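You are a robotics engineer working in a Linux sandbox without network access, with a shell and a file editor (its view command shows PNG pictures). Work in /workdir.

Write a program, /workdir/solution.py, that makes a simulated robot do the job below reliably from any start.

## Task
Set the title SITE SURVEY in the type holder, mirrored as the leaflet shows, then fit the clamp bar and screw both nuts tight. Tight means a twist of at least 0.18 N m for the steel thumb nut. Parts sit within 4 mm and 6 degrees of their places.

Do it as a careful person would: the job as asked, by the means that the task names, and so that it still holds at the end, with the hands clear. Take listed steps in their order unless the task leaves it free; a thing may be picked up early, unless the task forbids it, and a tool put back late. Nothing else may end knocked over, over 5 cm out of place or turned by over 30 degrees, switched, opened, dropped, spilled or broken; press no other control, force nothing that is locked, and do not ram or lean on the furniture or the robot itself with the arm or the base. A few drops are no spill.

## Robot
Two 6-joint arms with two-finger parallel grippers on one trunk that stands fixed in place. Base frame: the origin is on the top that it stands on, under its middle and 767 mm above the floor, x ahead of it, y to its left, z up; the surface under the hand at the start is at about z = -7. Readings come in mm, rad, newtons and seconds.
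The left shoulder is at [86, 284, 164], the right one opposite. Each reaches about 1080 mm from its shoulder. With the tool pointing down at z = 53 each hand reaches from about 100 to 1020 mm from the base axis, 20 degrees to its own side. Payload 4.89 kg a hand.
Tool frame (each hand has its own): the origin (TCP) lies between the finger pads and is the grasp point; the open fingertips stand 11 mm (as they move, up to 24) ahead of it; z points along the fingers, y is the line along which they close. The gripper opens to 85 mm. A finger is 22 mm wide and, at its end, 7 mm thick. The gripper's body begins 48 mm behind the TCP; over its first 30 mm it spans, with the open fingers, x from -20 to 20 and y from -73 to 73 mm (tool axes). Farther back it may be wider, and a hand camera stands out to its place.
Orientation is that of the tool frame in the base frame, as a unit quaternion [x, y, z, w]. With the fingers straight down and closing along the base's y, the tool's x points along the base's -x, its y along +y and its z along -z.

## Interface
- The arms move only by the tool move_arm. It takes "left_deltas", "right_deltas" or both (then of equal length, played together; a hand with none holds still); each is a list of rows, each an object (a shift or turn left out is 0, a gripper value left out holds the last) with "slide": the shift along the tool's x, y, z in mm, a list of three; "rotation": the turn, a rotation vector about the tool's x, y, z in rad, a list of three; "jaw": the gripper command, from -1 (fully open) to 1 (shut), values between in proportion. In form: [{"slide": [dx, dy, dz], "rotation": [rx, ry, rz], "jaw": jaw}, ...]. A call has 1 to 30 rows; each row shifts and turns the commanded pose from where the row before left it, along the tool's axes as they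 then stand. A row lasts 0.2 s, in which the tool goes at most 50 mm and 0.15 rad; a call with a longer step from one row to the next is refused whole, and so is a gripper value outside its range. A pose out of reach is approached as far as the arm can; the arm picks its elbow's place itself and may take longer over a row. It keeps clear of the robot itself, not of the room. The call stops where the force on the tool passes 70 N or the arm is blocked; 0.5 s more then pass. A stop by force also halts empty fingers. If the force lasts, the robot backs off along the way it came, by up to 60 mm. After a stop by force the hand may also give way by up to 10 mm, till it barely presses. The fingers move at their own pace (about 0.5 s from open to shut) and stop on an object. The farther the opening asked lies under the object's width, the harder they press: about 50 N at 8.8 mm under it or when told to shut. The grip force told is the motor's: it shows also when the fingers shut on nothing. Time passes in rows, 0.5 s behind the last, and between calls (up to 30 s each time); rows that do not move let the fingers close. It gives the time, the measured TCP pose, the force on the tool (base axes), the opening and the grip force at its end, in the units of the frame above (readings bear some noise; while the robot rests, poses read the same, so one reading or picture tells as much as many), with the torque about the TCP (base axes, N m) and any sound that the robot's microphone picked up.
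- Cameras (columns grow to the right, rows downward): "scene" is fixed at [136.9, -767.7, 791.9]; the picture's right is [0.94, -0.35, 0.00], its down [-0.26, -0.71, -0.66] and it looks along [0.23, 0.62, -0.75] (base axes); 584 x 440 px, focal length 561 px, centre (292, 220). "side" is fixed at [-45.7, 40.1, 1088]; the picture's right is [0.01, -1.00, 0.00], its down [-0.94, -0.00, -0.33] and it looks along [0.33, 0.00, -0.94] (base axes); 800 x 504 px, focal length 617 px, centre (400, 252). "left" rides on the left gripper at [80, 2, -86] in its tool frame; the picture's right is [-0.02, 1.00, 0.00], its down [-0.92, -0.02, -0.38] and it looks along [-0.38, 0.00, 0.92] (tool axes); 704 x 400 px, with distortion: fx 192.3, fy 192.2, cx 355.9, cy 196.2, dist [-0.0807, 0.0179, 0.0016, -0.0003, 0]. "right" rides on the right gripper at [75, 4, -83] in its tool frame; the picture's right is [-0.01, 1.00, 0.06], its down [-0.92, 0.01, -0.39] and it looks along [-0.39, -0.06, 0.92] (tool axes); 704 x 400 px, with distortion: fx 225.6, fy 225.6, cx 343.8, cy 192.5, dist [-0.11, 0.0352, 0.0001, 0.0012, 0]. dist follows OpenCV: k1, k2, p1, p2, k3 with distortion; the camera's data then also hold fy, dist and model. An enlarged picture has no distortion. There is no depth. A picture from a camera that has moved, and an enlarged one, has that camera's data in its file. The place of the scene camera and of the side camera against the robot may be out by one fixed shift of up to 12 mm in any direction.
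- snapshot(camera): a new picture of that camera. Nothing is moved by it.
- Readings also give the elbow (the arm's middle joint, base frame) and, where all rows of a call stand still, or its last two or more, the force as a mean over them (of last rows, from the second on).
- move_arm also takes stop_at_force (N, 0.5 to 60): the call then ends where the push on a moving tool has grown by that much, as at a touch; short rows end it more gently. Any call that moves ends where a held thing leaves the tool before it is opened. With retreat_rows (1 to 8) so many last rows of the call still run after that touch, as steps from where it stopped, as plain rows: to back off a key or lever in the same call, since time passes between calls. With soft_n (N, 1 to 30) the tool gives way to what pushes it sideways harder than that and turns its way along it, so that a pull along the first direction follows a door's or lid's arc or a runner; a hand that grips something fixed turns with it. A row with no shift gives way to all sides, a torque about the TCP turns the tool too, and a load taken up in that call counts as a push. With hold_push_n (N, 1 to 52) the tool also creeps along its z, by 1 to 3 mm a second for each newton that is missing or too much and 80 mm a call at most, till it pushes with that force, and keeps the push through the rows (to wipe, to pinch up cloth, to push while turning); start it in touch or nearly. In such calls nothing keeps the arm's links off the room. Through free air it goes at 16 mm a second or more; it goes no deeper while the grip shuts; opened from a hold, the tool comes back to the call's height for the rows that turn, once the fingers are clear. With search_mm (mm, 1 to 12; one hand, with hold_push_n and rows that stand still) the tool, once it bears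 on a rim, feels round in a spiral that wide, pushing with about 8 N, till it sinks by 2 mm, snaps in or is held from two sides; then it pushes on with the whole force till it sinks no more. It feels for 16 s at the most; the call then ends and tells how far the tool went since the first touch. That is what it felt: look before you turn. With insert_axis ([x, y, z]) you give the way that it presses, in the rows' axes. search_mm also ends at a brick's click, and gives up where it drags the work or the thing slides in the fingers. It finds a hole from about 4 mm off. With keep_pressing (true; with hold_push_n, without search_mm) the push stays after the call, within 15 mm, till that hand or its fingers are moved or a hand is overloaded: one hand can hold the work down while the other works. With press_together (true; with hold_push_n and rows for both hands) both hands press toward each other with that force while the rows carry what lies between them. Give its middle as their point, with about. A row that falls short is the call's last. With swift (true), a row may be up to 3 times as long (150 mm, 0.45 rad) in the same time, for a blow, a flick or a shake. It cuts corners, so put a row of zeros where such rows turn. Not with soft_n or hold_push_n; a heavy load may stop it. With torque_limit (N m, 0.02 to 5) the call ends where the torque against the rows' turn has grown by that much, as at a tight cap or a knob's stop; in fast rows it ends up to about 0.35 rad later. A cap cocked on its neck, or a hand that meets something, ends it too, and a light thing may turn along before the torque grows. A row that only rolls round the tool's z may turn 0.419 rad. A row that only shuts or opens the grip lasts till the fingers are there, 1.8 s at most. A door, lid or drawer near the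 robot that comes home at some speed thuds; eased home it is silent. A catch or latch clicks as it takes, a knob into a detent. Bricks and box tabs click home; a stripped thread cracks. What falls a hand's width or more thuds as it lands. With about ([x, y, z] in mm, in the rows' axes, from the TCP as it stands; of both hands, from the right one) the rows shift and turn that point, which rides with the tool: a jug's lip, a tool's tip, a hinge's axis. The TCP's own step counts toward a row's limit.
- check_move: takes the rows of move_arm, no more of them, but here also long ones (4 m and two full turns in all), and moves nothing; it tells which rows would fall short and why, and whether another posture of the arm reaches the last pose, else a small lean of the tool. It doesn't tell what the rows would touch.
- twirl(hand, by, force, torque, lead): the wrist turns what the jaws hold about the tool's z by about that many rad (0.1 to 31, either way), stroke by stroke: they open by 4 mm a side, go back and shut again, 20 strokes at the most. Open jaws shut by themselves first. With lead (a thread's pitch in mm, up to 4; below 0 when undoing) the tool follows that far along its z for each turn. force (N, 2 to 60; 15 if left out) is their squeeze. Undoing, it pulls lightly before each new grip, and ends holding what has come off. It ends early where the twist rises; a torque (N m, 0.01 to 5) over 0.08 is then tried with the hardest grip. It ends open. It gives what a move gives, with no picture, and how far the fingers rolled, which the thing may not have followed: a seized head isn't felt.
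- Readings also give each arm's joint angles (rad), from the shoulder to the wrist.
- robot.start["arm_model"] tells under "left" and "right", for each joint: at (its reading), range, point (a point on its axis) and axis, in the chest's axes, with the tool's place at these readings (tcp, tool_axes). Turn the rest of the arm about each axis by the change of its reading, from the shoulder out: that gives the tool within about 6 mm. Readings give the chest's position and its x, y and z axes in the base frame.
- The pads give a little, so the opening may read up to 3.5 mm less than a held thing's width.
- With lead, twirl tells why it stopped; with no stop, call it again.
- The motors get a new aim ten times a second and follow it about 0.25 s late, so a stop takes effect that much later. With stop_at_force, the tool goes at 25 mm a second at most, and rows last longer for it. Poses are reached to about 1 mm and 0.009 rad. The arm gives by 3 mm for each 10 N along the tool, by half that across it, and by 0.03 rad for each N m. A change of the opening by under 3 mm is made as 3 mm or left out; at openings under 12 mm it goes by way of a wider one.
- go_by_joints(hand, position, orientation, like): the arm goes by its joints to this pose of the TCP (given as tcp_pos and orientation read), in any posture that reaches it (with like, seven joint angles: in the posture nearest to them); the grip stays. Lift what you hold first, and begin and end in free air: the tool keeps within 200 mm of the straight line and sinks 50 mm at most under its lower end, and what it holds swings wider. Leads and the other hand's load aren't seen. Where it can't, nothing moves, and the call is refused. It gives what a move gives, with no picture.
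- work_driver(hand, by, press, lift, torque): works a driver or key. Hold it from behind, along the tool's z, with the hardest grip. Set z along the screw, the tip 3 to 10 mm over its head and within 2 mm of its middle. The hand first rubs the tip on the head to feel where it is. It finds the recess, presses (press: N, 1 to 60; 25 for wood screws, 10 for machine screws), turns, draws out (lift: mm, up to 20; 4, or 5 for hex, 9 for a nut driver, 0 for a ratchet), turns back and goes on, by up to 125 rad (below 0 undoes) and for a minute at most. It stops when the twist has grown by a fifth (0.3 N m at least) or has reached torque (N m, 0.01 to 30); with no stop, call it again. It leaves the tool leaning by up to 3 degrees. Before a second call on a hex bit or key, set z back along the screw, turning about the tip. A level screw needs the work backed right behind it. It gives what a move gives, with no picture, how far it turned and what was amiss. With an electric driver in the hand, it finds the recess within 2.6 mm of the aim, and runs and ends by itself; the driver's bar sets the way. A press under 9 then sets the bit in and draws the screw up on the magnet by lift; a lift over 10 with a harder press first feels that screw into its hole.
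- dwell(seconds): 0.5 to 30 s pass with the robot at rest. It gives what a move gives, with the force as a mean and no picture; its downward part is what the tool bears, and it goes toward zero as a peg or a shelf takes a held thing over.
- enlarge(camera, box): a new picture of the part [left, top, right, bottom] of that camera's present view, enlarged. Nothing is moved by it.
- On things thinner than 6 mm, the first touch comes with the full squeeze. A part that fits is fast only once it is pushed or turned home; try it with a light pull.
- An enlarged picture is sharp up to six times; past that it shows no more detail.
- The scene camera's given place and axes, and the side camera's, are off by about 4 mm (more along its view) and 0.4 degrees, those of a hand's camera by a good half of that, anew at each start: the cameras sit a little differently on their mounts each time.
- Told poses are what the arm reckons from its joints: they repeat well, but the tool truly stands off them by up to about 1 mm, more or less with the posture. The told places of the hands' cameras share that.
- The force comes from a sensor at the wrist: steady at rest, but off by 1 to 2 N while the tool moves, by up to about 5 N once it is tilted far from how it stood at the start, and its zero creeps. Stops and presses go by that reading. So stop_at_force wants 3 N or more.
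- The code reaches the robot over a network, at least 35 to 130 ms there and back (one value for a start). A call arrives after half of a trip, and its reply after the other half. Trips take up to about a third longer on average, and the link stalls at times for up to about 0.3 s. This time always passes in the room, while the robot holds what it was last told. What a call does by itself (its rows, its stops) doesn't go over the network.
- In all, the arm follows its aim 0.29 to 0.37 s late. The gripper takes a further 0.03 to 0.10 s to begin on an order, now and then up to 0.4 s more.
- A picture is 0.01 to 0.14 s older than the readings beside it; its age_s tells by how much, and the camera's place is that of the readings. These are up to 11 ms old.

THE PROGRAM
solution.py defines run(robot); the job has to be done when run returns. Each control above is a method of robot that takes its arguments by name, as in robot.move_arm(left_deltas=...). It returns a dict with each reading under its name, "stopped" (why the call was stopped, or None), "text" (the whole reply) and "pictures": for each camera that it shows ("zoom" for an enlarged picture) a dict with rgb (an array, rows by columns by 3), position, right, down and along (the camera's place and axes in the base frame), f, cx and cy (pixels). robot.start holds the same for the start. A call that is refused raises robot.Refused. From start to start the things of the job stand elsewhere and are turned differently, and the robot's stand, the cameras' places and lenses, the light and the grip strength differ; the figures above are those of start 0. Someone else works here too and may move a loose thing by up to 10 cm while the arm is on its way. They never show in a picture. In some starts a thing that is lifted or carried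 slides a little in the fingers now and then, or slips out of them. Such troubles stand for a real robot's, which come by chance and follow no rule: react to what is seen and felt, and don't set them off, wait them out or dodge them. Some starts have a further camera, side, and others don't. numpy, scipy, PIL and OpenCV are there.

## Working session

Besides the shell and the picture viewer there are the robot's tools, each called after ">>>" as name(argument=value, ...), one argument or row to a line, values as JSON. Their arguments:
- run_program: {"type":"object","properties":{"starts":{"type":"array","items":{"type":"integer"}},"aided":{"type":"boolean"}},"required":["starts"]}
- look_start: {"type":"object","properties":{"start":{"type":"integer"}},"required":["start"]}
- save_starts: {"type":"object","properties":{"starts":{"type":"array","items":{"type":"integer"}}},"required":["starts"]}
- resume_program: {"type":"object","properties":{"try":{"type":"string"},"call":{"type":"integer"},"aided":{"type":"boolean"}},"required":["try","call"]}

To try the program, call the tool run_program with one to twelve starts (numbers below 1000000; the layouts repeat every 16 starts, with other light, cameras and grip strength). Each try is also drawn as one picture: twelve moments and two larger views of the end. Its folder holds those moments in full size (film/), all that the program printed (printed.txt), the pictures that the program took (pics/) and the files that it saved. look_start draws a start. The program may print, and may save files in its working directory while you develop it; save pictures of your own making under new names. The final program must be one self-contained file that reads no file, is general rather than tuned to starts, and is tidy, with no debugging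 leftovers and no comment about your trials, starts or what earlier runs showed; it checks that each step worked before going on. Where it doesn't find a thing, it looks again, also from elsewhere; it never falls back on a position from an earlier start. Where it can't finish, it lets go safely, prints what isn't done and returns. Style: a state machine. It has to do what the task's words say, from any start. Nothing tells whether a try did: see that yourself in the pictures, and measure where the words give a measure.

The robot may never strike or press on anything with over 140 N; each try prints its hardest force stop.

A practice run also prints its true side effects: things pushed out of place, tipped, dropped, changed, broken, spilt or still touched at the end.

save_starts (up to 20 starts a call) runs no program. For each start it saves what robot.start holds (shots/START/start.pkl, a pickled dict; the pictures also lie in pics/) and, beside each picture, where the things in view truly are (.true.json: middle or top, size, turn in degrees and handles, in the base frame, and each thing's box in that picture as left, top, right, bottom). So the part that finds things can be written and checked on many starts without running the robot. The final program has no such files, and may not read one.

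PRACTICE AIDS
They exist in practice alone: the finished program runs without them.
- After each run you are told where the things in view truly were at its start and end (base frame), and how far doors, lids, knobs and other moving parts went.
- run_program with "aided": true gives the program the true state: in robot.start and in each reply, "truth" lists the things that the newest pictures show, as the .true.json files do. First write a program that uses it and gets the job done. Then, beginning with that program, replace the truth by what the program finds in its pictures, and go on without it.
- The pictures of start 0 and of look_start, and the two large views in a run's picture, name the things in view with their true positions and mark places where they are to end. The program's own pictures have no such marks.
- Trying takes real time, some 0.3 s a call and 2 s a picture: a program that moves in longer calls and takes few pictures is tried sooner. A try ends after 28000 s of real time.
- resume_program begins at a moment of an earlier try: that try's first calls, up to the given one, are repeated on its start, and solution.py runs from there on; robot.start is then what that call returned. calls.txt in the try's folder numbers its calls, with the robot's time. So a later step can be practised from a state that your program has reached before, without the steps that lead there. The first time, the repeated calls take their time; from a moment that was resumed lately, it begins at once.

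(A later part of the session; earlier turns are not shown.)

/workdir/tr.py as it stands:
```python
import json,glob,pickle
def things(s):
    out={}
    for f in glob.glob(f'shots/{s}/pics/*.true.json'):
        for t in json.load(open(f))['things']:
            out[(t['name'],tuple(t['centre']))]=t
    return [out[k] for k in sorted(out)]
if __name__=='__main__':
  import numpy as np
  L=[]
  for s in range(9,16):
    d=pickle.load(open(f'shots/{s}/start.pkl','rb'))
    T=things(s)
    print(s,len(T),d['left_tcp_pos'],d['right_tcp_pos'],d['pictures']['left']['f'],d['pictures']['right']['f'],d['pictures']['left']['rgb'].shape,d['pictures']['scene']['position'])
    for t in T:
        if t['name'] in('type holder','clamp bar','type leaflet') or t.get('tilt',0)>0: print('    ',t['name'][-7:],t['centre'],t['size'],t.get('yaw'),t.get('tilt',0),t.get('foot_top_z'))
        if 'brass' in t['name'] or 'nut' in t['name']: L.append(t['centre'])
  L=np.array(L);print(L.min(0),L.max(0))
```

```bash
cd /workdir
cat > dev/s0_head.py <<'E'
"""Sets the title SITE SURVEY in the type holder, fits the clamp bar and tightens both nuts."""

import itertools
from dataclasses import dataclass, field
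from enum import Enum, auto
from functools import lru_cache

import cv2
import numpy as np
from scipy.optimize import least_squares
from scipy.spatial.transform import Rotation

# ---------------------------------------------------------------- geometry

X, Y, Z = np.eye(3)
DOWN = np.diag([-1.0, 1.0, -1.0])


def unit(v):
    return v / np.maximum(np.linalg.norm(v, axis=-1, keepdims=True), 1e-9)


def turn(axis, degrees):
    return Rotation.from_rotvec(unit(axis) * np.radians(degrees)).as_matrix()


def rotvec(rot):
    return Rotation.from_matrix(rot).as_rotvec()


def from_rotvec(v):
    return Rotation.from_rotvec(v).as_matrix()


def degrees_between(a, b):
    """The angle between two directions, or between two rotations."""
    if a.ndim == 2:
        return np.degrees(np.linalg.norm(rotvec(a.T @ b)))
    return np.degrees(np.arccos(np.clip(unit(a) @ unit(b), -1, 1)))


def heading(v):
    return np.degrees(np.arctan2(v[1], v[0]))


def wrap(degrees):
    return (degrees + 180) % 360 - 180


class Pose:
    """A rigid motion: rot holds the axes as columns, pos is the origin."""

    def __init__(self, rot=np.eye(3), pos=(0, 0, 0)):
        self.rot = np.array(rot, float)
        self.pos = np.array(pos, float)

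    def __matmul__(self, other):
        return Pose(self.rot @ other.rot, self(other.pos))

    def __call__(self, points):
        return np.asarray(points, float) @ self.rot.T + self.pos

    def inverse(self):
        return Pose(self.rot.T, -self.pos @ self.rot)

    def shifted(self, by):
        return Pose(self.rot, self.pos + by)


class Prism:
    """A convex outline, counter-clockwise, drawn out along z."""

    def __init__(self, outline, bottom, top):
        self.outline, self.bottom, self.top = np.array(outline, float), bottom, top
        along = np.roll(self.outline, -1, 0) - self.outline
        self.sides = unit(np.c_[along[:, 1], -along[:, 0], np.zeros(len(along))])
        self.normals = np.vstack([self.sides, Z, -Z])
        self.offsets = np.r_[(self.sides[:, :2] * self.outline).sum(1), top, -bottom]
        self.corners = np.vstack([at_height(self.outline, bottom), at_height(self.outline, top)])

    def hides(self, points, eye, margin):
        """Which of the points the prism, grown by margin, hides from the eye."""
        room = self.offsets + margin - points @ self.normals.T
        rate = (eye - points) @ self.normals.T
        reach = room / np.where(np.abs(rate) < 1e-9, 1e-9, rate)
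        enter = np.where(rate < -1e-9, reach, 0).max(1)
        leave = np.where(rate >= -1e-9, reach, 1).min(1)
        return np.maximum(enter, 0) < leave

    def distance(self, points):
        return (points @ self.normals.T - self.offsets).max(1)


def at_height(outline, z):
    return np.c_[outline, np.full(len(outline), z)]


def block(x0, x1, y0, y1, z0, z1):
    (x0, x1), (y0, y1) = sorted((x0, x1)), sorted((y0, y1))
    return Prism([(x0, y0), (x1, y0), (x1, y1), (x0, y1)], z0, z1)


def circle(x, y, radius, count=32):
    angles = np.arange(count) * 2 * np.pi / count
    return np.c_[x + radius * np.cos(angles), y + radius * np.sin(angles)]


class Shape:
    """A body made of prisms, with points spread along the edges that a camera can see.

    marks are further level outlines on it, each as (outline, height, +1 if it faces up or -1).
    """

    def __init__(self, prisms, spacing, marks=()):
        self.prisms = prisms
        self.corners = np.vstack([prism.corners for prism in prisms])
        edges = []
        for prism in prisms:
            count = len(prism.outline)
            low, high = prism.corners[:count], prism.corners[count:]
            for i in range(count):
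                edges.append((high[i - 1], high[i], prism.sides[i - 1], Z, False))
                edges.append((low[i - 1], low[i], prism.sides[i - 1], -Z, False))
                edges.append((low[i], high[i], prism.sides[i - 1], prism.sides[i], count > 8))
        for outline, height, facing in marks:
            ring = at_height(outline, height)
            edges += [(ring[i - 1], ring[i], facing * Z, facing * Z, False) for i in range(len(ring))]
        rows = []
        for a, b, first, second, rounded in edges:
            count = max(1, int(np.linalg.norm(b - a) / spacing + 0.37))
            for t in (np.arange(count) + 0.5) / count:
                rows.append(np.concatenate([a + t * (b - a), unit(b - a), first, second, [rounded]]))
        rows = np.array(rows)
        self.points, self.tangents, self.first, self.second = np.split(rows[:, :12], 4, 1)
        self.rounded = rows[:, 12] > 0

    def seen_from(self, eye):
        """The indices of the edge points that show from the eye."""
        first = ((eye - self.points) * self.first).sum(1) > 0
        second = ((eye - self.points) * self.second).sum(1) > 0
        seen = np.flatnonzero(np.where(self.rounded, first ^ second, first | second))
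        for prism in self.prisms:
            seen = seen[~prism.hides(self.points[seen], eye, -0.05)]
        return seen


@dataclass(eq=False)
class Body:
    """A shape at a place, at a size."""

    name: str
    shape: Shape
    pose: Pose
    scale: float = 1.0
    score: float = 0.0

    def world(self, points):
        return self.pose(np.asarray(points, float) * self.scale)

    def local(self, points):
        return self.pose.inverse()(points) / self.scale

    def at(self, pose):
        return Body(self.name, self.shape, pose, self.scale, self.score)

    def hides(self, points, eye, margin):
        points, eye = self.local(points), self.local(eye)
        return np.any([prism.hides(points, eye, margin) for prism in self.shape.prisms], 0)

    def distance(self, points):
        points = self.local(np.atleast_2d(points))
        return self.scale * np.min([prism.distance(points) for prism in self.shape.prisms], 0)

    @property
    def corners(self):
        return self.world(self.shape.corners)

    @property
    def points(self):
        return self.world(self.shape.points)

E
cat > dev/fit0.py <<'E'
exec(open('/workdir/dev/s0_head.py').read())
import pickle
np.set_printoptions(precision=2,suppress=True,linewidth=200)
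def tip_ahead(gap): return 11+np.sqrt(57.17**2-(gap/2-5.44)**2)-43.53
@lru_cache(None)
def hand_shape(gap):
    tip,h=tip_ahead(gap),gap/2
    P=[block(-38,38,-73,73,-75,-45)]
    for s in(-1,1):
        P+=[block(-11,11,s*h,s*(h+7.8),tip-37.5,tip),block(-8,8,s*h,s*(h+14),tip-37.5,tip-5),block(-16,16,s*(h+1),s*(h+45),-48,tip-34)]
    return Shape(P,8)
class View:
    def __init__(s,l,fix=Pose()):
        c=l['pic'];s.rgb=c['rgb'];s.f=c['f'];s.c=np.array([c['cx'],c['cy']])
        s.told=Pose(from_rotvec(rotvec(np.c_[c['right'],c['down'],c['along']])),c['position']);s.pose=s.told@fix
        s.tool=Pose(l['R'],l['p']);s.gap=l['gap'];s.tag=l['tag'];s.arm=l['arm']
        s.hand=Body('hand',hand_shape(round(l['gap'])),s.tool)
        s.smooth=cv2.GaussianBlur(np.sqrt(s.rgb.astype(np.float32)+10),(0,0),.9)
    def project(s,P):
        q=(P-s.pose.pos)@s.pose.rot
        return s.c+OFF+s.f*q[...,:2]/np.maximum(q[...,2:],1)
    def rays(s,uv): return unit(np.c_[(uv-s.c-OFF)/s.f,np.ones(len(uv))]@s.pose.rot.T)
OFF=-0.5
def match(v,b,reach,others=()):
    eye=v.pose.pos
    idx=b.shape.seen_from(b.local(eye))
    P=b.world(b.shape.points[idx]);uv=v.project(P)
    ok=np.all((uv>4)&(uv<np.array(v.rgb.shape[1::-1])-5),1)
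    for o in others: ok&=~o.hides(P,eye,1.0)
    idx,P,uv=idx[ok],P[ok],uv[ok]
    T=b.shape.tangents[idx]@b.pose.rot.T
    t=unit(v.project(P+.1*T)-uv);n=np.c_[-t[:,1],t[:,0]]
    ppm=v.f/np.median((P-eye)@v.pose.rot[:,2]);L=int(reach*ppm)+3
    d=np.arange(-L,L+1)
    prof=0
    for k in(-2,0,2):
        g=(uv[:,None]+k*t[:,None]+d[None,:,None]*n[:,None]).astype(np.float32)
        prof=prof+cv2.remap(v.smooth,g[...,0],g[...,1],cv2.INTER_LINEAR,borderMode=cv2.BORDER_REPLICATE)/3
    G=np.linalg.norm(prof[:,2:]-prof[:,:-2],axis=2)
    a,m,c=G[:,:-2],G[:,1:-1],G[:,2:];dd=d[2:-2]
    sc=np.where((m>=a)&(m>c)&(m>.25),np.sqrt(m)*np.exp(-(dd/(reach*ppm+1))**2),0)
    j=sc.argmax(1);i=np.arange(len(j));good=sc[i,j]>0
    off=dd[j]+.5*(a[i,j]-c[i,j])/np.minimum(a[i,j]-2*m[i,j]+c[i,j],-1e-6)
    q=uv+np.where(good,off,0)[:,None]*n
    M=unit(np.cross(v.rays(q),v.rays(q+t)))
    return idx[good],P[good],M[good],m[i,j][good],len(idx)
def draw(v,bs,others=(),k=1):
    im=cv2.resize(v.rgb[:,:,::-1].copy(),None,fx=k,fy=k,interpolation=cv2.INTER_CUBIC)
    for b in bs:
        idx=b.shape.seen_from(b.local(v.pose.pos));P=b.world(b.shape.points[idx])
        for o in others: P=P[~o.hides(P,v.pose.pos,1)]
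        for u in (v.project(P)+.5)*k-.5: cv2.circle(im,(int(u[0]*16),int(u[1]*16)),14,(0,255,0),-1,cv2.LINE_AA,4)
    return im
def tile(ims,cols,name='pics/a.png'):
    h=max(i.shape[0] for i in ims);w=max(i.shape[1] for i in ims)
    ims=[np.pad(i,((0,h-i.shape[0]),(0,w-i.shape[1]),(0,0))) for i in ims]
    while len(ims)%cols: ims.append(ims[0]*0)
    cv2.imwrite('/workdir/'+name,np.vstack([np.hstack(ims[i:i+cols]) for i in range(0,len(ims),cols)]))
E
cat > dev/meas_holder.py <<'E'
exec(open('/workdir/dev/fit0.py').read())
names='L W base ledge_y ledge_z fence_y fence_z fence_x stop_in stop_z stop_y stud_x stud_y stud_r stud_z'.split()
def hs(d):
    L,W,base,ly,lz,fy,fz,fx,si,sz,sy,ux,uy,ur,uz=d
    P=[block(-L,L,-W,W,0,base),block(-L,L,-W,ly,base,lz),block(-fx,fx,fy,W,base,fz)]
    for s in(-1,1): P+=[block(s*si,s*fx,sy,fy,base,sz),Prism(circle(s*ux,uy,ur),lz,uz)]
    return Shape(P,1.5)
LOG=pickle.load(open('runs/004_start0/log.pkl','rb'))
for arm in('right','left'):
    d=np.array([123,30.7,9,-2.5,11,19.5,19,86,79,19,-2.5,110,-14,2.7,27.3])
    V=[View(l) for l in LOG if l['tag']=='hold' and l['arm']==arm]
    pose=Pose(turn(Z,1),[351,-40,-7]);fix=Pose()
    for it,reach in enumerate([5,5,4,3,3,2,2,1.5,1.5,1,1,.7,.7,.5,.5,.5]):
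        b=Body('h',hs(d),pose)
        D=np.array([(hs(d+1e-5*e).points-b.shape.points)/1e-5 for e in np.eye(len(d))])
        Js,rs,vi=[],[],[]
        for k,v in enumerate(V):
            v.pose=v.told@fix
            idx,P,M,st,n=match(v,b,reach,[v.hand]);C=v.pose.pos
            rs.append((M*(P-C)).sum(1));vi+=[k]*len(P)
            Js.append(np.c_[M,np.cross(P-pose.pos,M),-M@v.pose.rot,np.cross(M,P-C)@v.pose.rot,np.einsum('knj,nj->nk',D[:,idx],M@pose.rot)])
        J=np.vstack(Js);r=np.concatenate(rs);x=np.zeros(J.shape[1])
        pri=np.r_[[.01]*12,[1e5 if it<2 else 1]*len(d)]
        for _ in range(5):
            w=1/(1+((r+J@x)/(.3*reach))**2)
            x=-np.linalg.solve(J.T@(J*w[:,None])+np.diag(pri),J.T@(w*r))
        pose=Pose(from_rotvec(x[3:6])@pose.rot,pose.pos+x[:3]);fix=fix@Pose(from_rotvec(x[9:12]),x[6:9]);d=d+x[12:]
    print(arm,pose.pos,np.degrees(rotvec(pose.rot)),'fix',fix.pos,np.degrees(rotvec(fix.rot)),'mad',np.median(abs(r)))
    print(dict(zip(names,d.round(2).tolist())));vi=np.array(vi);print(np.array([np.median(abs(r[vi==k])) for k in range(len(V))]))
    pickle.dump((fix.rot,fix.pos),open(f'dev/fix0_{arm}.pkl','wb'))
    if arm=='right': tile([draw(V[k],[Body('h',hs(d),pose)],[V[k].hand]) for k in(1,5,15,21)],2)
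E
python3 dev/meas_holder.py
```

```text
right [351.   -39.56   5.74] [-2.99  0.11  1.96] fix [  2.29 -16.11  39.87] [-0.13  0.19 -0.28] mad 0.16909693880363363
{'L': 95.5, 'W': 23.36, 'base': -0.1, 'ledge_y': -3.04, 'ledge_z': 0.55, 'fence_y': 14.37, 'fence_z': 7.14, 'fence_x': 67.79, 'stop_in': 61.21, 'stop_z': 6.59, 'stop_y': -2.26, 'stud_x': 83.92, 'stud_y': -11.84, 'stud_r': 1.46, 'stud_z': 12.05}
[0.2  0.2  0.21 0.14 0.12 0.13 0.19 0.1  0.09 0.17 0.09 0.08 0.33 0.3  0.32 0.23 0.17 0.11 0.08 0.06 0.29 0.15 0.13 0.2  0.15 0.16]
left [351.25 -39.44   6.1 ] [-1.81 -0.03  1.61] fix [  0.81 -21.01  58.74] [-0.11 -0.04 -0.38] mad 0.13848189262569832
{'L': 82.97, 'W': 20.26, 'base': 0.11, 'ledge_y': -2.66, 'ledge_z': 1.27, 'fence_y': 12.61, 'fence_z': 6.54, 'fence_x': 58.85, 'stop_in': 53.3, 'stop_z': 6.07, 'stop_y': -1.94, 'stud_x': 72.9, 'stud_y': -10.13, 'stud_r': 1.33, 'stud_z': 11.26}
[0.13 0.14 0.15 0.12 0.06 0.08 0.2  0.13 0.18 0.17 0.11 0.08 0.09 0.08 0.05 0.13 0.11 0.13 0.15 0.18 0.23 0.12 0.12 0.21 0.23 0.26]
```

View /workdir/pics/a.png

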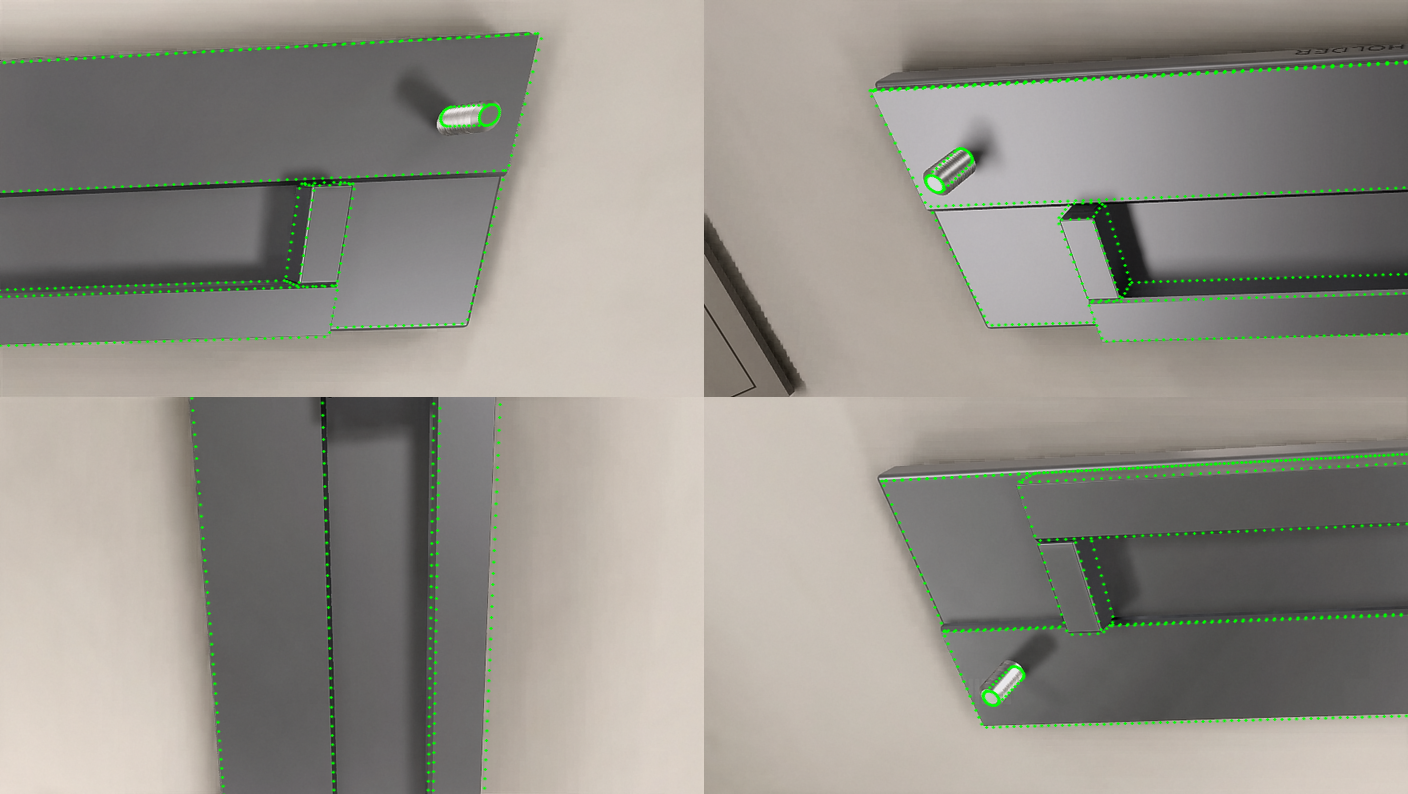

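```bash
cd /workdir; python3 - <<'E'
s=open('dev/meas_holder.py').read()
s=s.replace("pri=np.r_[[.01]*12,[1e5 if it<2 else 1]*len(d)]","pri=np.r_[[.01]*12,[1e7 if it<3 else 30]*len(d)];pri[12]=1e9;pri[-1]=1e9 if it<9 else 30;pri[6:9]=5")
s=s.replace("[5,5,4,3,3,2,2,1.5,1.5,1,1,.7,.7,.5,.5,.5]","[4,3,3,3,3,2,2,2,1.5,1.5,1,1,.7,.7,.5,.5,.5]")
open('dev/meas_holder.py','w').write(s)
E
python3 dev/meas_holder.py
```

```text
right [351.09 -39.98  -4.87] [-2.13  0.12  1.89] fix [ 0.45  0.11 -1.72] [-0.08  0.2  -0.2 ] mad 0.16596175929983303
{'L': 123.0, 'W': 29.87, 'base': 9.43, 'ledge_y': -3.73, 'ledge_z': 10.75, 'fence_y': 18.88, 'fence_z': 19.03, 'fence_x': 87.18, 'stop_in': 78.85, 'stop_z': 18.32, 'stop_y': -2.66, 'stud_x': 107.96, 'stud_y': -14.86, 'stud_r': 1.87, 'stud_z': 25.77}
[0.15 0.14 0.16 0.17 0.12 0.18 0.23 0.18 0.17 0.15 0.1  0.08 0.35 0.31 0.31 0.19 0.12 0.08 0.1  0.11 0.21 0.17 0.18 0.21 0.17 0.17]
left [351.51 -39.48  -6.19] [-0.41  0.09  1.48] fix [ 1.02  0.93 -4.11] [-0.09  0.17 -0.13] mad 0.13425509854741335
{'L': 123.0, 'W': 30.0, 'base': 10.22, 'ledge_y': -3.77, 'ledge_z': 12.28, 'fence_y': 19.13, 'fence_z': 19.58, 'fence_x': 87.13, 'stop_in': 78.79, 'stop_z': 19.02, 'stop_y': -2.37, 'stud_x': 107.75, 'stud_y': -14.77, 'stud_r': 1.8, 'stud_z': 27.41}
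[0.16 0.08 0.14 0.19 0.14 0.2  0.23 0.08 0.14 0.17 0.09 0.11 0.1  0.08 0.08 0.12 0.12 0.2  0.08 0.09 0.21 0.07 0.05 0.18 0.19 0.18]
```

View /workdir/pics/a.png

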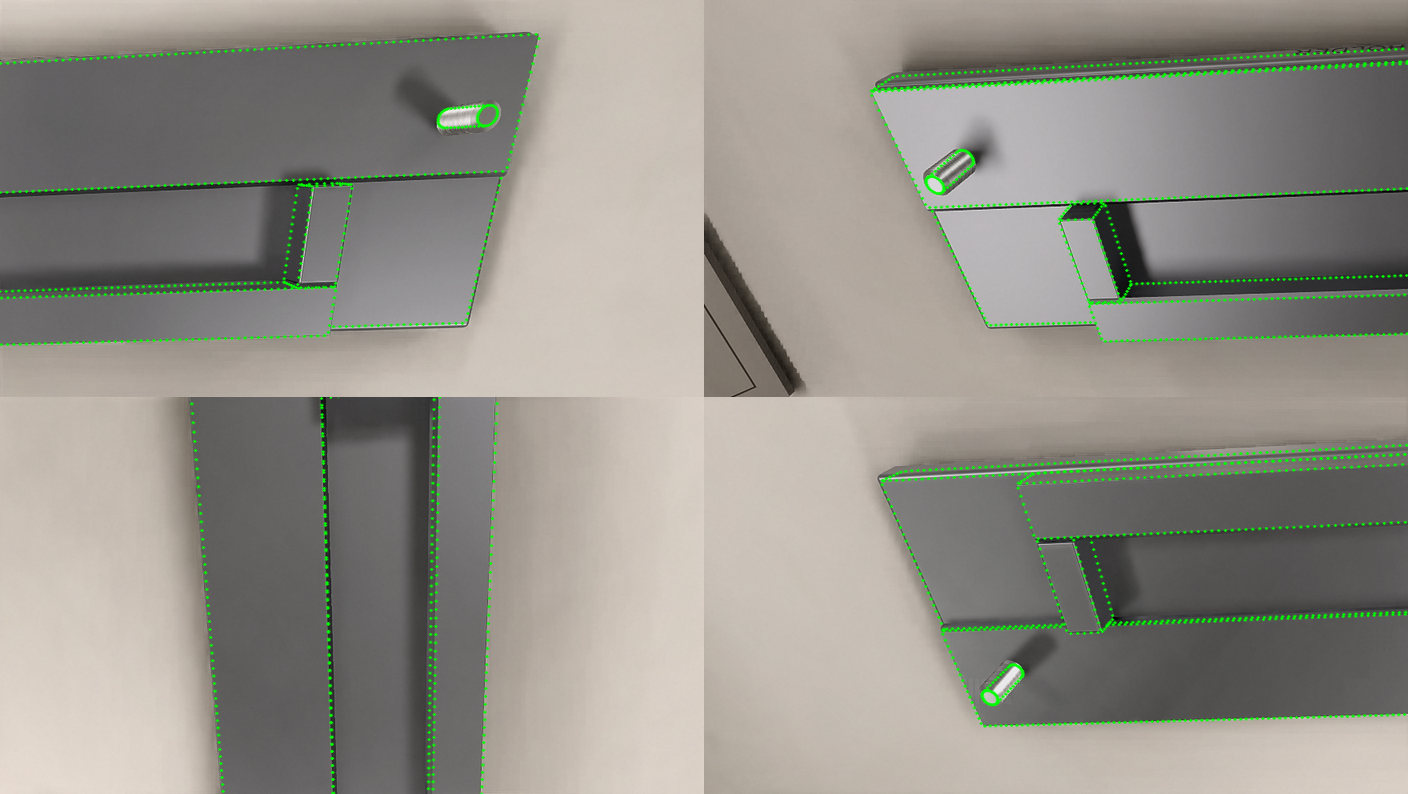

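```bash
cd /workdir; cat > dev/meas_holder.py <<'E'
exec(open('/workdir/dev/fit0.py').read())
names='L W base ledge_y ledge_z fence_y fence_z fence_x stop_in stop_z stop_y stud_x stud_y stud_r stud_z fence_out ledge_out ledge_x stop_out tip_r'.split()
def hs(d):
    L,W,base,ly,lz,fy,fz,fx,si,sz,sy,ux,uy,ur,uz,fo,lo,lx,so,tr=d
    P=[block(-L,L,-W,W,0,base),block(-lx,lx,-lo,ly,base,lz),block(-fx,fx,fy,fo,base,fz)];M=[]
    for s in(-1,1): P+=[block(s*si,s*so,sy,fy,base,sz),Prism(circle(s*ux,uy,ur),lz,uz-.7)];M+=[(circle(s*ux,uy,tr),uz,1)]
    return Shape(P,1.5,M)
LOG=pickle.load(open('runs/004_start0/log.pkl','rb'))
for arm in('right','left'):
    d=np.array([123,30.5,9.5,-2.6,11.7,19.2,19.5,87.1,79,19,-2.5,107.8,-14.6,2.6,27.3,30.2,30.2,123,87,1.85])
    V=[View(l) for l in LOG if l['tag']=='hold' and l['arm']==arm];n=len(V)
    pose=Pose(turn(Z,1.5),[351.3,-39.6,-6.7]);fix=Pose(np.eye(3),[.5,.5,-2]);own=np.zeros((n,6))
    for it,reach in enumerate([3,2,2,1.5,1.5,1,1,1,1,.7,.7,.7,.5,.5,.5,.4,.4]):
        b=Body('h',hs(d),pose)
        D=np.array([(hs(d+1e-5*e).points-b.shape.points)/1e-5 for e in np.eye(len(d))])
        Js,rs,vi=[],[],[]
        for k,v in enumerate(V):
            v.pose=v.told@fix@Pose(from_rotvec(own[k,3:]),own[k,:3])
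            idx,P,M,st,_=match(v,b,reach,[v.hand]);C=v.pose.pos
            rs.append((M*(P-C)).sum(1));vi+=[k]*len(P)
            Jc=np.c_[-M@v.pose.rot,np.cross(M,P-C)@v.pose.rot];O=np.zeros((len(P),6*n));O[:,6*k:6*k+6]=Jc
            Js.append(np.c_[M,np.cross(P-pose.pos,M),Jc,np.einsum('knj,nj->nk',D[:,idx],M@pose.rot),O])
        J=np.vstack(Js);r=np.concatenate(rs);x=np.zeros(J.shape[1])
        pri=np.r_[[.01]*12,[1e7 if it<4 else 3]*len(d),([20]*3+[20*200**2]*3)*n];pri[12]=1e9;pri[6:9]=.1;pri[3:5]=1e12 if it<10 else 1
        cur=np.r_[np.zeros(12+len(d)),own.ravel()]
        for _ in range(4):
            w=1/(1+((r+J@x)/(.3*reach))**2)
            x=-np.linalg.solve(J.T@(J*w[:,None])+np.diag(pri),J.T@(w*r)+pri*cur)
        pose=Pose(from_rotvec(x[3:6])@pose.rot,pose.pos+x[:3]);fix=fix@Pose(from_rotvec(x[9:12]),x[6:9]);d=d+x[12:12+len(d)];own+=x[12+len(d):].reshape(-1,6)
    print(arm,pose.pos,np.degrees(rotvec(pose.rot)),'fix',fix.pos,np.degrees(rotvec(fix.rot)),'mad',np.median(abs(r)))
    print(dict(zip(names,d.round(2).tolist())));print(own.std(0)*[1,1,1,57,57,57],abs(own).max(0)*[1,1,1,57,57,57])
    pickle.dump((fix.rot,fix.pos),open(f'dev/fix0_{arm}.pkl','wb'))
    if arm=='right': tile([draw(V[k],[Body('h',hs(d),pose)],[V[k].hand]) for k in(1,5,10,21)],2)
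E
python3 dev/meas_holder.py
```

```text
right [351.11 -39.73  -7.37] [-1.16  0.12  1.64] fix [ 0.41 -0.41 -0.15] [-0.06  0.12  0.04] mad 0.08650377618378968
{'L': 123.0, 'W': 29.97, 'base': 10.85, 'ledge_y': -2.77, 'ledge_z': 13.3, 'fence_y': 18.72, 'fence_z': 21.22, 'fence_x': 86.47, 'stop_in': 78.41, 'stop_z': 20.23, 'stop_y': -2.55, 'stud_x': 107.47, 'stud_y': -14.71, 'stud_r': 1.98, 'stud_z': 28.06, 'fence_out': 29.47, 'ledge_out': 29.95, 'ledge_x': 122.17, 'stop_out': 86.5, 'tip_r': 1.87}
[0.06 0.05 0.04 0.02 0.02 0.01] [0.13 0.12 0.1  0.03 0.04 0.02]
left [351.53 -39.53  -6.84] [-0.45  0.06  1.52] fix [ 1.3   0.59 -2.65] [-0.05  0.11 -0.21] mad 0.10727830729902621
{'L': 123.0, 'W': 30.17, 'base': 10.17, 'ledge_y': -2.54, 'ledge_z': 13.22, 'fence_y': 19.03, 'fence_z': 20.48, 'fence_x': 86.79, 'stop_in': 78.44, 'stop_z': 19.45, 'stop_y': -2.27, 'stud_x': 107.71, 'stud_y': -14.27, 'stud_r': 2.87, 'stud_z': 27.04, 'fence_out': 29.72, 'ledge_out': 29.7, 'ledge_x': 121.95, 'stop_out': 86.54, 'tip_r': 1.81}
[0.04 0.04 0.04 0.01 0.01 0.01] [0.08 0.08 0.13 0.03 0.02 0.02]
```

View /workdir/pics/a.png

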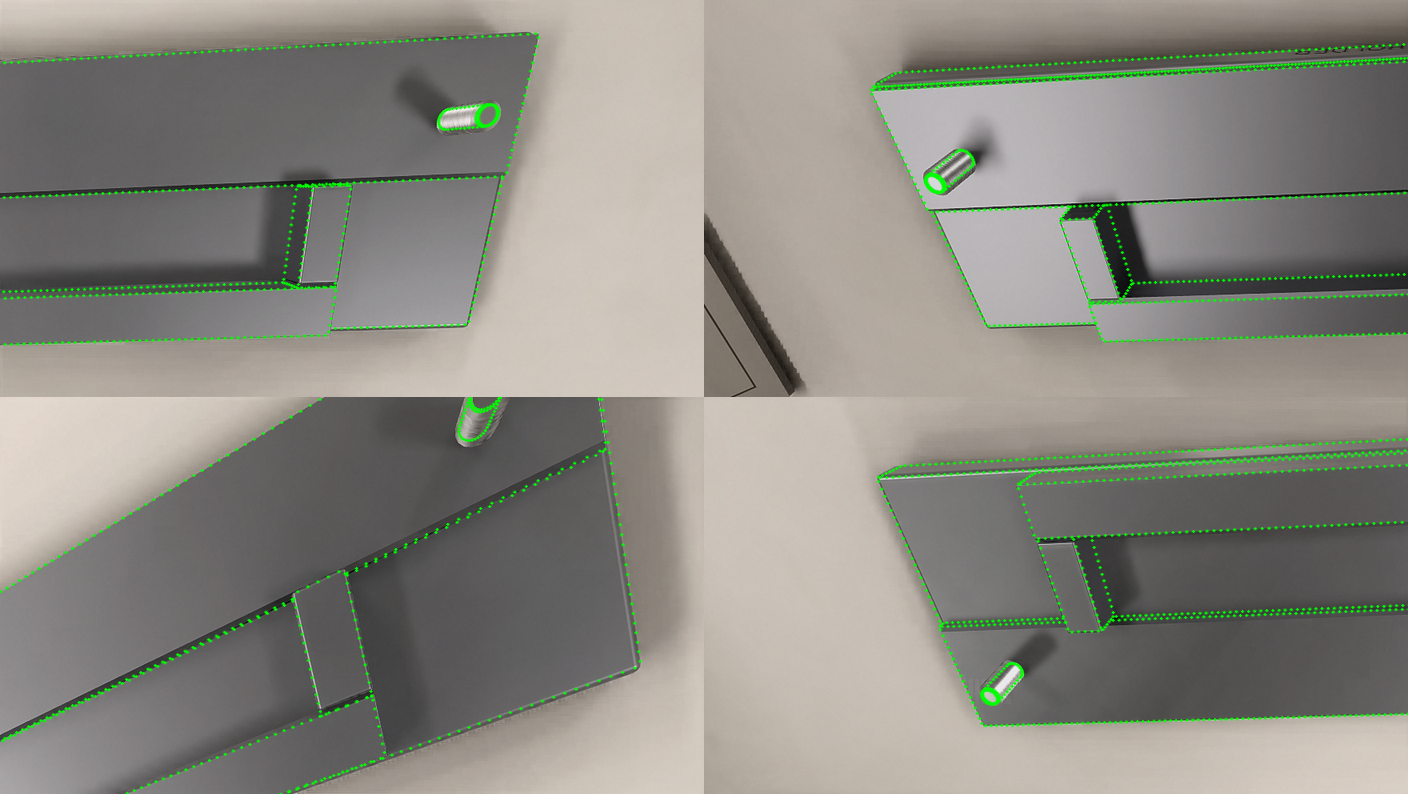

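```bash
cd /workdir; cat > dev/tomo.py <<'E'
exec(open('/workdir/dev/fit0.py').read())
LOG=pickle.load(open('runs/004_start0/log.pkl','rb'))
def tomo(V,pose,axis,rng,urange,zrange,k=20):
    u=np.arange(*urange,1/k);z=np.arange(zrange[1],zrange[0],-1/k);U,ZZ=np.meshgrid(u,z)
    acc=np.zeros(U.shape+(3,))
    for v in V:
        S=0;n=0
        for t in np.linspace(*rng,7):
            P=pose(np.dstack([U*0+t,U,ZZ] if axis==0 else [U,U*0+t,ZZ]));g=v.project(P).astype(np.float32)
            c=g[g.shape[0]//2,g.shape[1]//2]
            if not(30<c[0]<670 and 30<c[1]<370): continue
            S=S+cv2.remap(np.sqrt(v.rgb.mean(2)+10).astype(np.float32),g[...,0],g[...,1],cv2.INTER_CUBIC,borderMode=cv2.BORDER_REPLICATE);n+=1
        if n<2: continue
        S=cv2.GaussianBlur(S/n,(0,0),1.5);gy,gx=np.gradient(S);G=np.hypot(gx,gy)
        pk=(G>np.roll(G,1,1))&(G>=np.roll(G,-1,1))
        e=pose.inverse()(v.pose.pos);a=np.arctan2(e[1-axis]-u.mean(),e[2])
        side=(v.tool.rot[:,0]@pose.rot[:,1])
        col=np.array([1,.3,.3]) if side>.5 else np.array([.3,.3,1]) if side<-.5 else np.array([.2,1,.2])
        acc+=(pk*np.clip(G*8-.1,0,1))[...,None]*col
    im=np.clip(acc*200,0,255).astype(np.uint8)
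    for a in range(int(urange[0]),int(urange[1])):
        x=int((a-urange[0])*k);im[-6:,x]=255
        if a%2==0: cv2.putText(im,str(a),(x-8,im.shape[0]-10),0,.35,(255,255,255))
    for a in range(int(zrange[0])+1,int(zrange[1])):
        y=int((zrange[1]-a)*k);im[y,:6]=255;im[y,::k]=160
        if a%2==0: cv2.putText(im,str(a),(8,y+4),0,.35,(255,255,255))
    return im
if __name__=='__main__':
  ims=[]
  for arm in('right','left'):
    fix=Pose(*pickle.load(open(f'dev/fix0_{arm}.pkl','rb')))
    V=[View(l,fix) for l in LOG if l['tag']=='hold' and l['arm']==arm];V=[v for v in V if v.f>600]
    pose=Pose(turn(Z,1.55),[351.3,-39.6,-7])
    ims.append(tomo(V,pose,0,(50,72),(-35,35),(-3,25)))
  tile(ims,1)
E
python3 dev/tomo.py
```

```text
(no output)
```

View /workdir/pics/a.png

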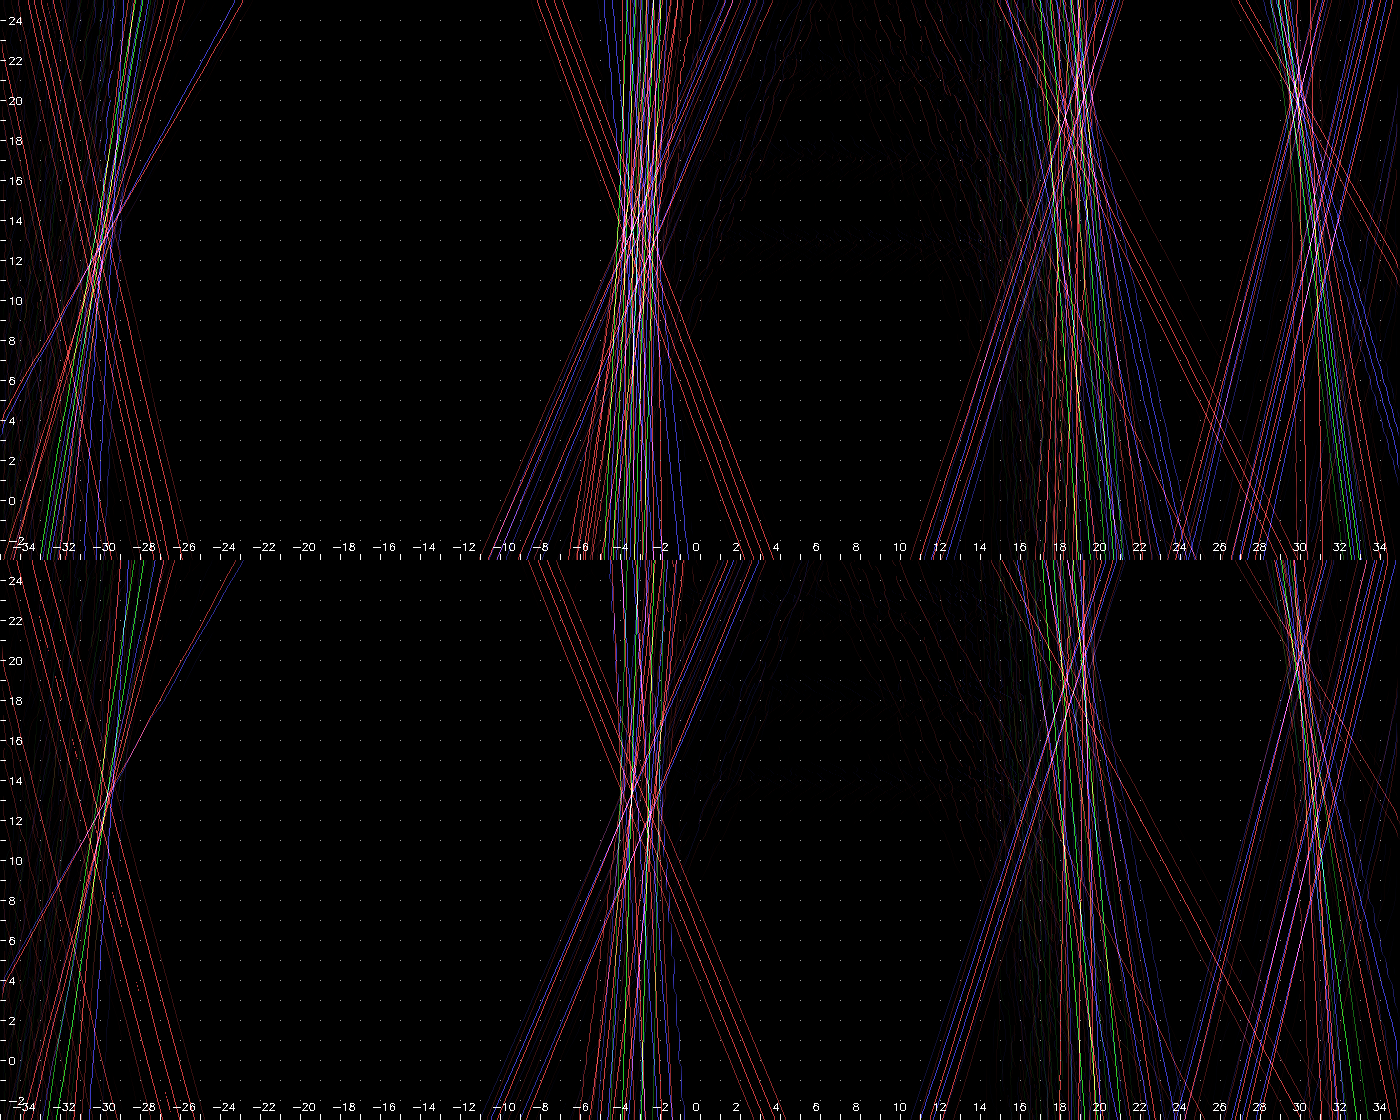

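```bash
cd /workdir; python3 - <<'E'
from tr import *
import numpy as np
from scipy.optimize import linprog
rows=[];names={}
for s in range(16):
    for t in things(s):
        if any(k in t['name'] for k in('brass','nut','bar','holder')):
            for i in range(3):
                n=(t['name'] if i==0 or 'letter' not in t['name'] else 'letter',i)
                rows.append((s,names.setdefault(n,len(names)),t['size'][i]))
N=16+len(names);A=[];b=[]
for s,k,v in rows:
    a=np.zeros(N);a[s]=a[16+k]=1;A+=[a,-a];b+=[np.log(v+.51),-np.log(v-.51)]
e=np.zeros(N);e[16+names[('type holder',0)]]=1
def rng(j):
    c=np.zeros(N);c[j]=1
    return [round(float(np.exp(linprog(sg*c,A,b,[e],[np.log(240)],bounds=(None,None)).x[j])),3) for sg in(1,-1)]
for n,k in names.items(): print(n,rng(16+k))
print([rng(s) for s in range(16)])
s=open('dev/s0_head.py').read()
s=s.replace('''    """A convex outline, counter-clockwise, drawn out along z."""

    def __init__(self, outline, bottom, top):
        self.outline, self.bottom, self.top = np.array(outline, float), bottom, top
''','''    """A convex outline, counter-clockwise, drawn out along z, with a bevel round its top."""

    def __init__(self, outline, bottom, top, bevel=0.0):
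        self.outline, self.bevel = np.array(outline, float), bevel
''')
s=s.replace('''    def distance(self, points):
        return (points @ self.normals.T - self.offsets).max(1)
''','''    def distance(self, points):
        return (points @ self.normals.T - self.offsets).max(1)

    def edges(self):
        """Each edge as its ends, the normals of its two faces and whether it is on a round wall."""
        count, sides = len(self.outline), self.sides
        before = np.roll(sides, 1, 0)
        low, top = self.corners[:count], self.corners[count:]
        high = top - self.bevel * Z
        top = top - self.bevel * (sides + before) / (1 + (sides * before).sum(1, keepdims=True))
        for i in range(count):
            slope = before[i] + Z if self.bevel else Z
            yield low[i - 1], low[i], before[i], -Z, False
            yield low[i], high[i], before[i], sides[i], count > 8
            yield high[i - 1], high[i], before[i], slope, False
            if self.bevel:
                yield top[i - 1], top[i], slope, Z, False
''')
s=s.replace('''def block(x0, x1, y0, y1, z0, z1):''','''def block(x0, x1, y0, y1, z0, z1, bevel=0.0):''').replace("(x0, y1)], z0, z1)","(x0, y1)], z0, z1, bevel)")
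a=s.index("        edges = []\n");b=s.index("        for outline, height, facing in marks")
s=s[:a]+"        edges = [edge for prism in prisms for edge in prism.edges()]\n"+s[b:]
open('dev/s0_head.py','w').write(s)
s=open('dev/meas_holder.py').read()
a=s.index("names=");b=s.index("LOG=")
s=s[:a]+'''names='L W base ledge_y ledge_z fence_y fence_z fence_x stop_in stop_z stop_y stud_x stud_y stud_r stud_z b_base b_ledge b_fence b_stop b_stud stop_out'.split()
def hs(d):
    L,W,base,ly,lz,fy,fz,fx,si,sz,sy,ux,uy,ur,uz,b0,b1,b2,b3,b4,so=d
    P=[block(-L,L,-W,W,0,base,b0),block(-L,L,-W,ly,base,lz,b1),block(-fx,fx,fy,W,base,fz,b2)];M=[]
    for s in(-1,1): P+=[block(s*si,s*so,sy,fy,base,sz,b3),Prism(circle(s*ux,uy,ur),lz,uz,b4)]
    return Shape(P,1.5,M)
'''+s[b:]
s=s.replace("[123,30.5,9.5,-2.6,11.7,19.2,19.5,87.1,79,19,-2.5,107.8,-14.6,2.6,27.3,30.2,30.2,123,87,1.85]","[123,30.75,10.25,-2.6,13.3,18.1,20.4,87.1,78.5,19.4,-2.5,107.6,-14.4,2.95,27.3,.8,1,1,.4,1,86.7]").replace("d.round(2)","(d/1.025).round(2)").replace("[3,2,2,1.5,1.5,1,1,1,1,.7,.7,.7,.5,.5,.5,.4,.4]","[2,1.5,1,.7,.7,.6,.5,.5,.5,.4,.4,.4,.4,.3,.3,.3]")
open('dev/meas_holder.py','w').write(s)
E
python3 dev/meas_holder.py
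```

```text
right [351.11 -39.73  -7.37] [-1.16  0.12  1.64] fix [ 0.41 -0.41 -0.15] [-0.06  0.12  0.04] mad 0.08650377618378968
{'L': 123.0, 'W': 29.97, 'base': 10.85, 'ledge_y': -2.77, 'ledge_z': 13.3, 'fence_y': 18.72, 'fence_z': 21.22, 'fence_x': 86.47, 'stop_in': 78.41, 'stop_z': 20.23, 'stop_y': -2.55, 'stud_x': 107.47, 'stud_y': -14.71, 'stud_r': 1.98, 'stud_z': 28.06, 'fence_out': 29.47, 'ledge_out': 29.95, 'ledge_x': 122.17, 'stop_out': 86.5, 'tip_r': 1.87}
[0.06 0.05 0.04 0.02 0.02 0.01] [0.13 0.12 0.1  0.03 0.04 0.02]
left [351.53 -39.53  -6.84] [-0.45  0.06  1.52] fix [ 1.3   0.59 -2.65] [-0.05  0.11 -0.21] mad 0.10727830729902621
{'L': 123.0, 'W': 30.17, 'base': 10.17, 'ledge_y': -2.54, 'ledge_z': 13.22, 'fence_y': 19.03, 'fence_z': 20.48, 'fence_x': 86.79, 'stop_in': 78.44, 'stop_z': 19.45, 'stop_y': -2.27, 'stud_x': 107.71, 'stud_y': -14.27, 'stud_r': 2.87, 'stud_z': 27.04, 'fence_out': 29.72, 'ledge_out': 29.7, 'ledge_x': 121.95, 'stop_out': 86.54, 'tip_r': 1.81}
[0.04 0.04 0.04 0.01 0.01 0.01] [0.08 0.08 0.13 0.03 0.02 0.02]Traceback (most recent call last):
  File "<stdin>", line 18, in <module>
  File "<stdin>", line 17, in rng
TypeError: 'NoneType' object is not subscriptable
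```

```bash
cd /workdir; python3 - <<'E'
from tr import *
R=[]
for s in range(16):
    T={t['name']:[int(v) for v in t['size']] for t in things(s)}
    R.append((T['type holder'],T['clamp bar'],T['steel thumb nut'],T['brass space'],T['brass letter s'],[T['brass letter '+c][0] for c in 'iterUvy'.lower()],s))
for r in sorted(R): print(r)
print({t['name'] for s in range(48) for t in things(s)})
s=open('dev/s0_head.py').read()
s=s.replace('''    """A convex outline, counter-clockwise, drawn out along z."""

    def __init__(self, outline, bottom, top):
        self.outline, self.bottom, self.top = np.array(outline, float), bottom, top
''','''    """A convex outline, counter-clockwise, drawn out along z, with a bevel round its top."""

    def __init__(self, outline, bottom, top, bevel=0.0):
        self.outline, self.bevel = np.array(outline, float), bevel
''')
s=s.replace('''    def distance(self, points):
        return (points @ self.normals.T - self.offsets).max(1)
''','''    def distance(self, points):
        return (points @ self.normals.T - self.offsets).max(1)

    def edges(self):
        """Each edge as its ends, the normals of its two faces and whether it is on a round wall."""
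        count, sides = len(self.outline), self.sides
        before = np.roll(sides, 1, 0)
        low, top = self.corners[:count], self.corners[count:]
        high = top - self.bevel * Z
        top = top - self.bevel * (sides + before) / (1 + (sides * before).sum(1, keepdims=True))
        for i in range(count):
            slope = before[i] + Z if self.bevel else Z
            yield low[i - 1], low[i], before[i], -Z, False
            yield low[i], high[i], before[i], sides[i], count > 8
            yield high[i - 1], high[i], before[i], slope, False
            if self.bevel:
                yield top[i - 1], top[i], slope, Z, False
''')
s=s.replace('''def block(x0, x1, y0, y1, z0, z1):''','''def block(x0, x1, y0, y1, z0, z1, bevel=0.0):''').replace("(x0, y1)], z0, z1)","(x0, y1)], z0, z1, bevel)")
a=s.index("        edges = []\n");b=s.index("        for outline, height, facing in marks")
s=s[:a]+"        edges = [edge for prism in prisms for edge in prism.edges()]\n"+s[b:]
open('dev/s0_head.py','w').write(s)
s=open('dev/meas_holder.py').read()
a=s.index("names=");b=s.index("LOG=")
s=s[:a]+'''names='L W base ledge_y ledge_z fence_y fence_z fence_x stop_in stop_z stop_y stud_x stud_y stud_r stud_z b_base b_ledge b_fence b_stop b_stud stop_out'.split()
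def hs(d):
    L,W,base,ly,lz,fy,fz,fx,si,sz,sy,ux,uy,ur,uz,b0,b1,b2,b3,b4,so=d
    P=[block(-L,L,-W,W,0,base,b0),block(-L,L,-W,ly,base,lz,b1),block(-fx,fx,fy,W,base,fz,b2)];M=[]
    for s in(-1,1): P+=[block(s*si,s*so,sy,fy,base,sz,b3),Prism(circle(s*ux,uy,ur),lz,uz,b4)]
    return Shape(P,1.5,M)
'''+s[b:]
s=s.replace("[123,30.5,9.5,-2.6,11.7,19.2,19.5,87.1,79,19,-2.5,107.8,-14.6,2.6,27.3,30.2,30.2,123,87,1.85]","[123,30.75,10.25,-2.6,13.3,18.1,20.4,87.1,78.5,19.4,-2.5,107.6,-14.4,2.95,27.3,.8,1,1,.4,1,86.7]").replace("d.round(2)","(d/1.025).round(2)").replace("[3,2,2,1.5,1.5,1,1,1,1,.7,.7,.7,.5,.5,.5,.4,.4]","[2,1.5,1,.7,.7,.6,.5,.5,.5,.4,.4,.4,.4,.3,.3,.3]")
open('dev/meas_holder.py','w').write(s)
E
python3 dev/meas_holder.py
```

```text
right [351.11 -39.73  -7.37] [-1.16  0.12  1.64] fix [ 0.41 -0.41 -0.15] [-0.06  0.12  0.04] mad 0.08650377618378968
{'L': 123.0, 'W': 29.97, 'base': 10.85, 'ledge_y': -2.77, 'ledge_z': 13.3, 'fence_y': 18.72, 'fence_z': 21.22, 'fence_x': 86.47, 'stop_in': 78.41, 'stop_z': 20.23, 'stop_y': -2.55, 'stud_x': 107.47, 'stud_y': -14.71, 'stud_r': 1.98, 'stud_z': 28.06, 'fence_out': 29.47, 'ledge_out': 29.95, 'ledge_x': 122.17, 'stop_out': 86.5, 'tip_r': 1.87}
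[0.06 0.05 0.04 0.02 0.02 0.01] [0.13 0.12 0.1  0.03 0.04 0.02]
left [351.53 -39.53  -6.84] [-0.45  0.06  1.52] fix [ 1.3   0.59 -2.65] [-0.05  0.11 -0.21] mad 0.10727830729902621
{'L': 123.0, 'W': 30.17, 'base': 10.17, 'ledge_y': -2.54, 'ledge_z': 13.22, 'fence_y': 19.03, 'fence_z': 20.48, 'fence_x': 86.79, 'stop_in': 78.44, 'stop_z': 19.45, 'stop_y': -2.27, 'stud_x': 107.71, 'stud_y': -14.27, 'stud_r': 2.87, 'stud_z': 27.04, 'fence_out': 29.72, 'ledge_out': 29.7, 'ledge_x': 121.95, 'stop_out': 86.54, 'tip_r': 1.81}
[0.04 0.04 0.04 0.01 0.01 0.01] [0.08 0.08 0.13 0.03 0.02 0.02]Traceback (most recent call last):
  File "<stdin>", line 4, in <module>
KeyError: 'size'
```

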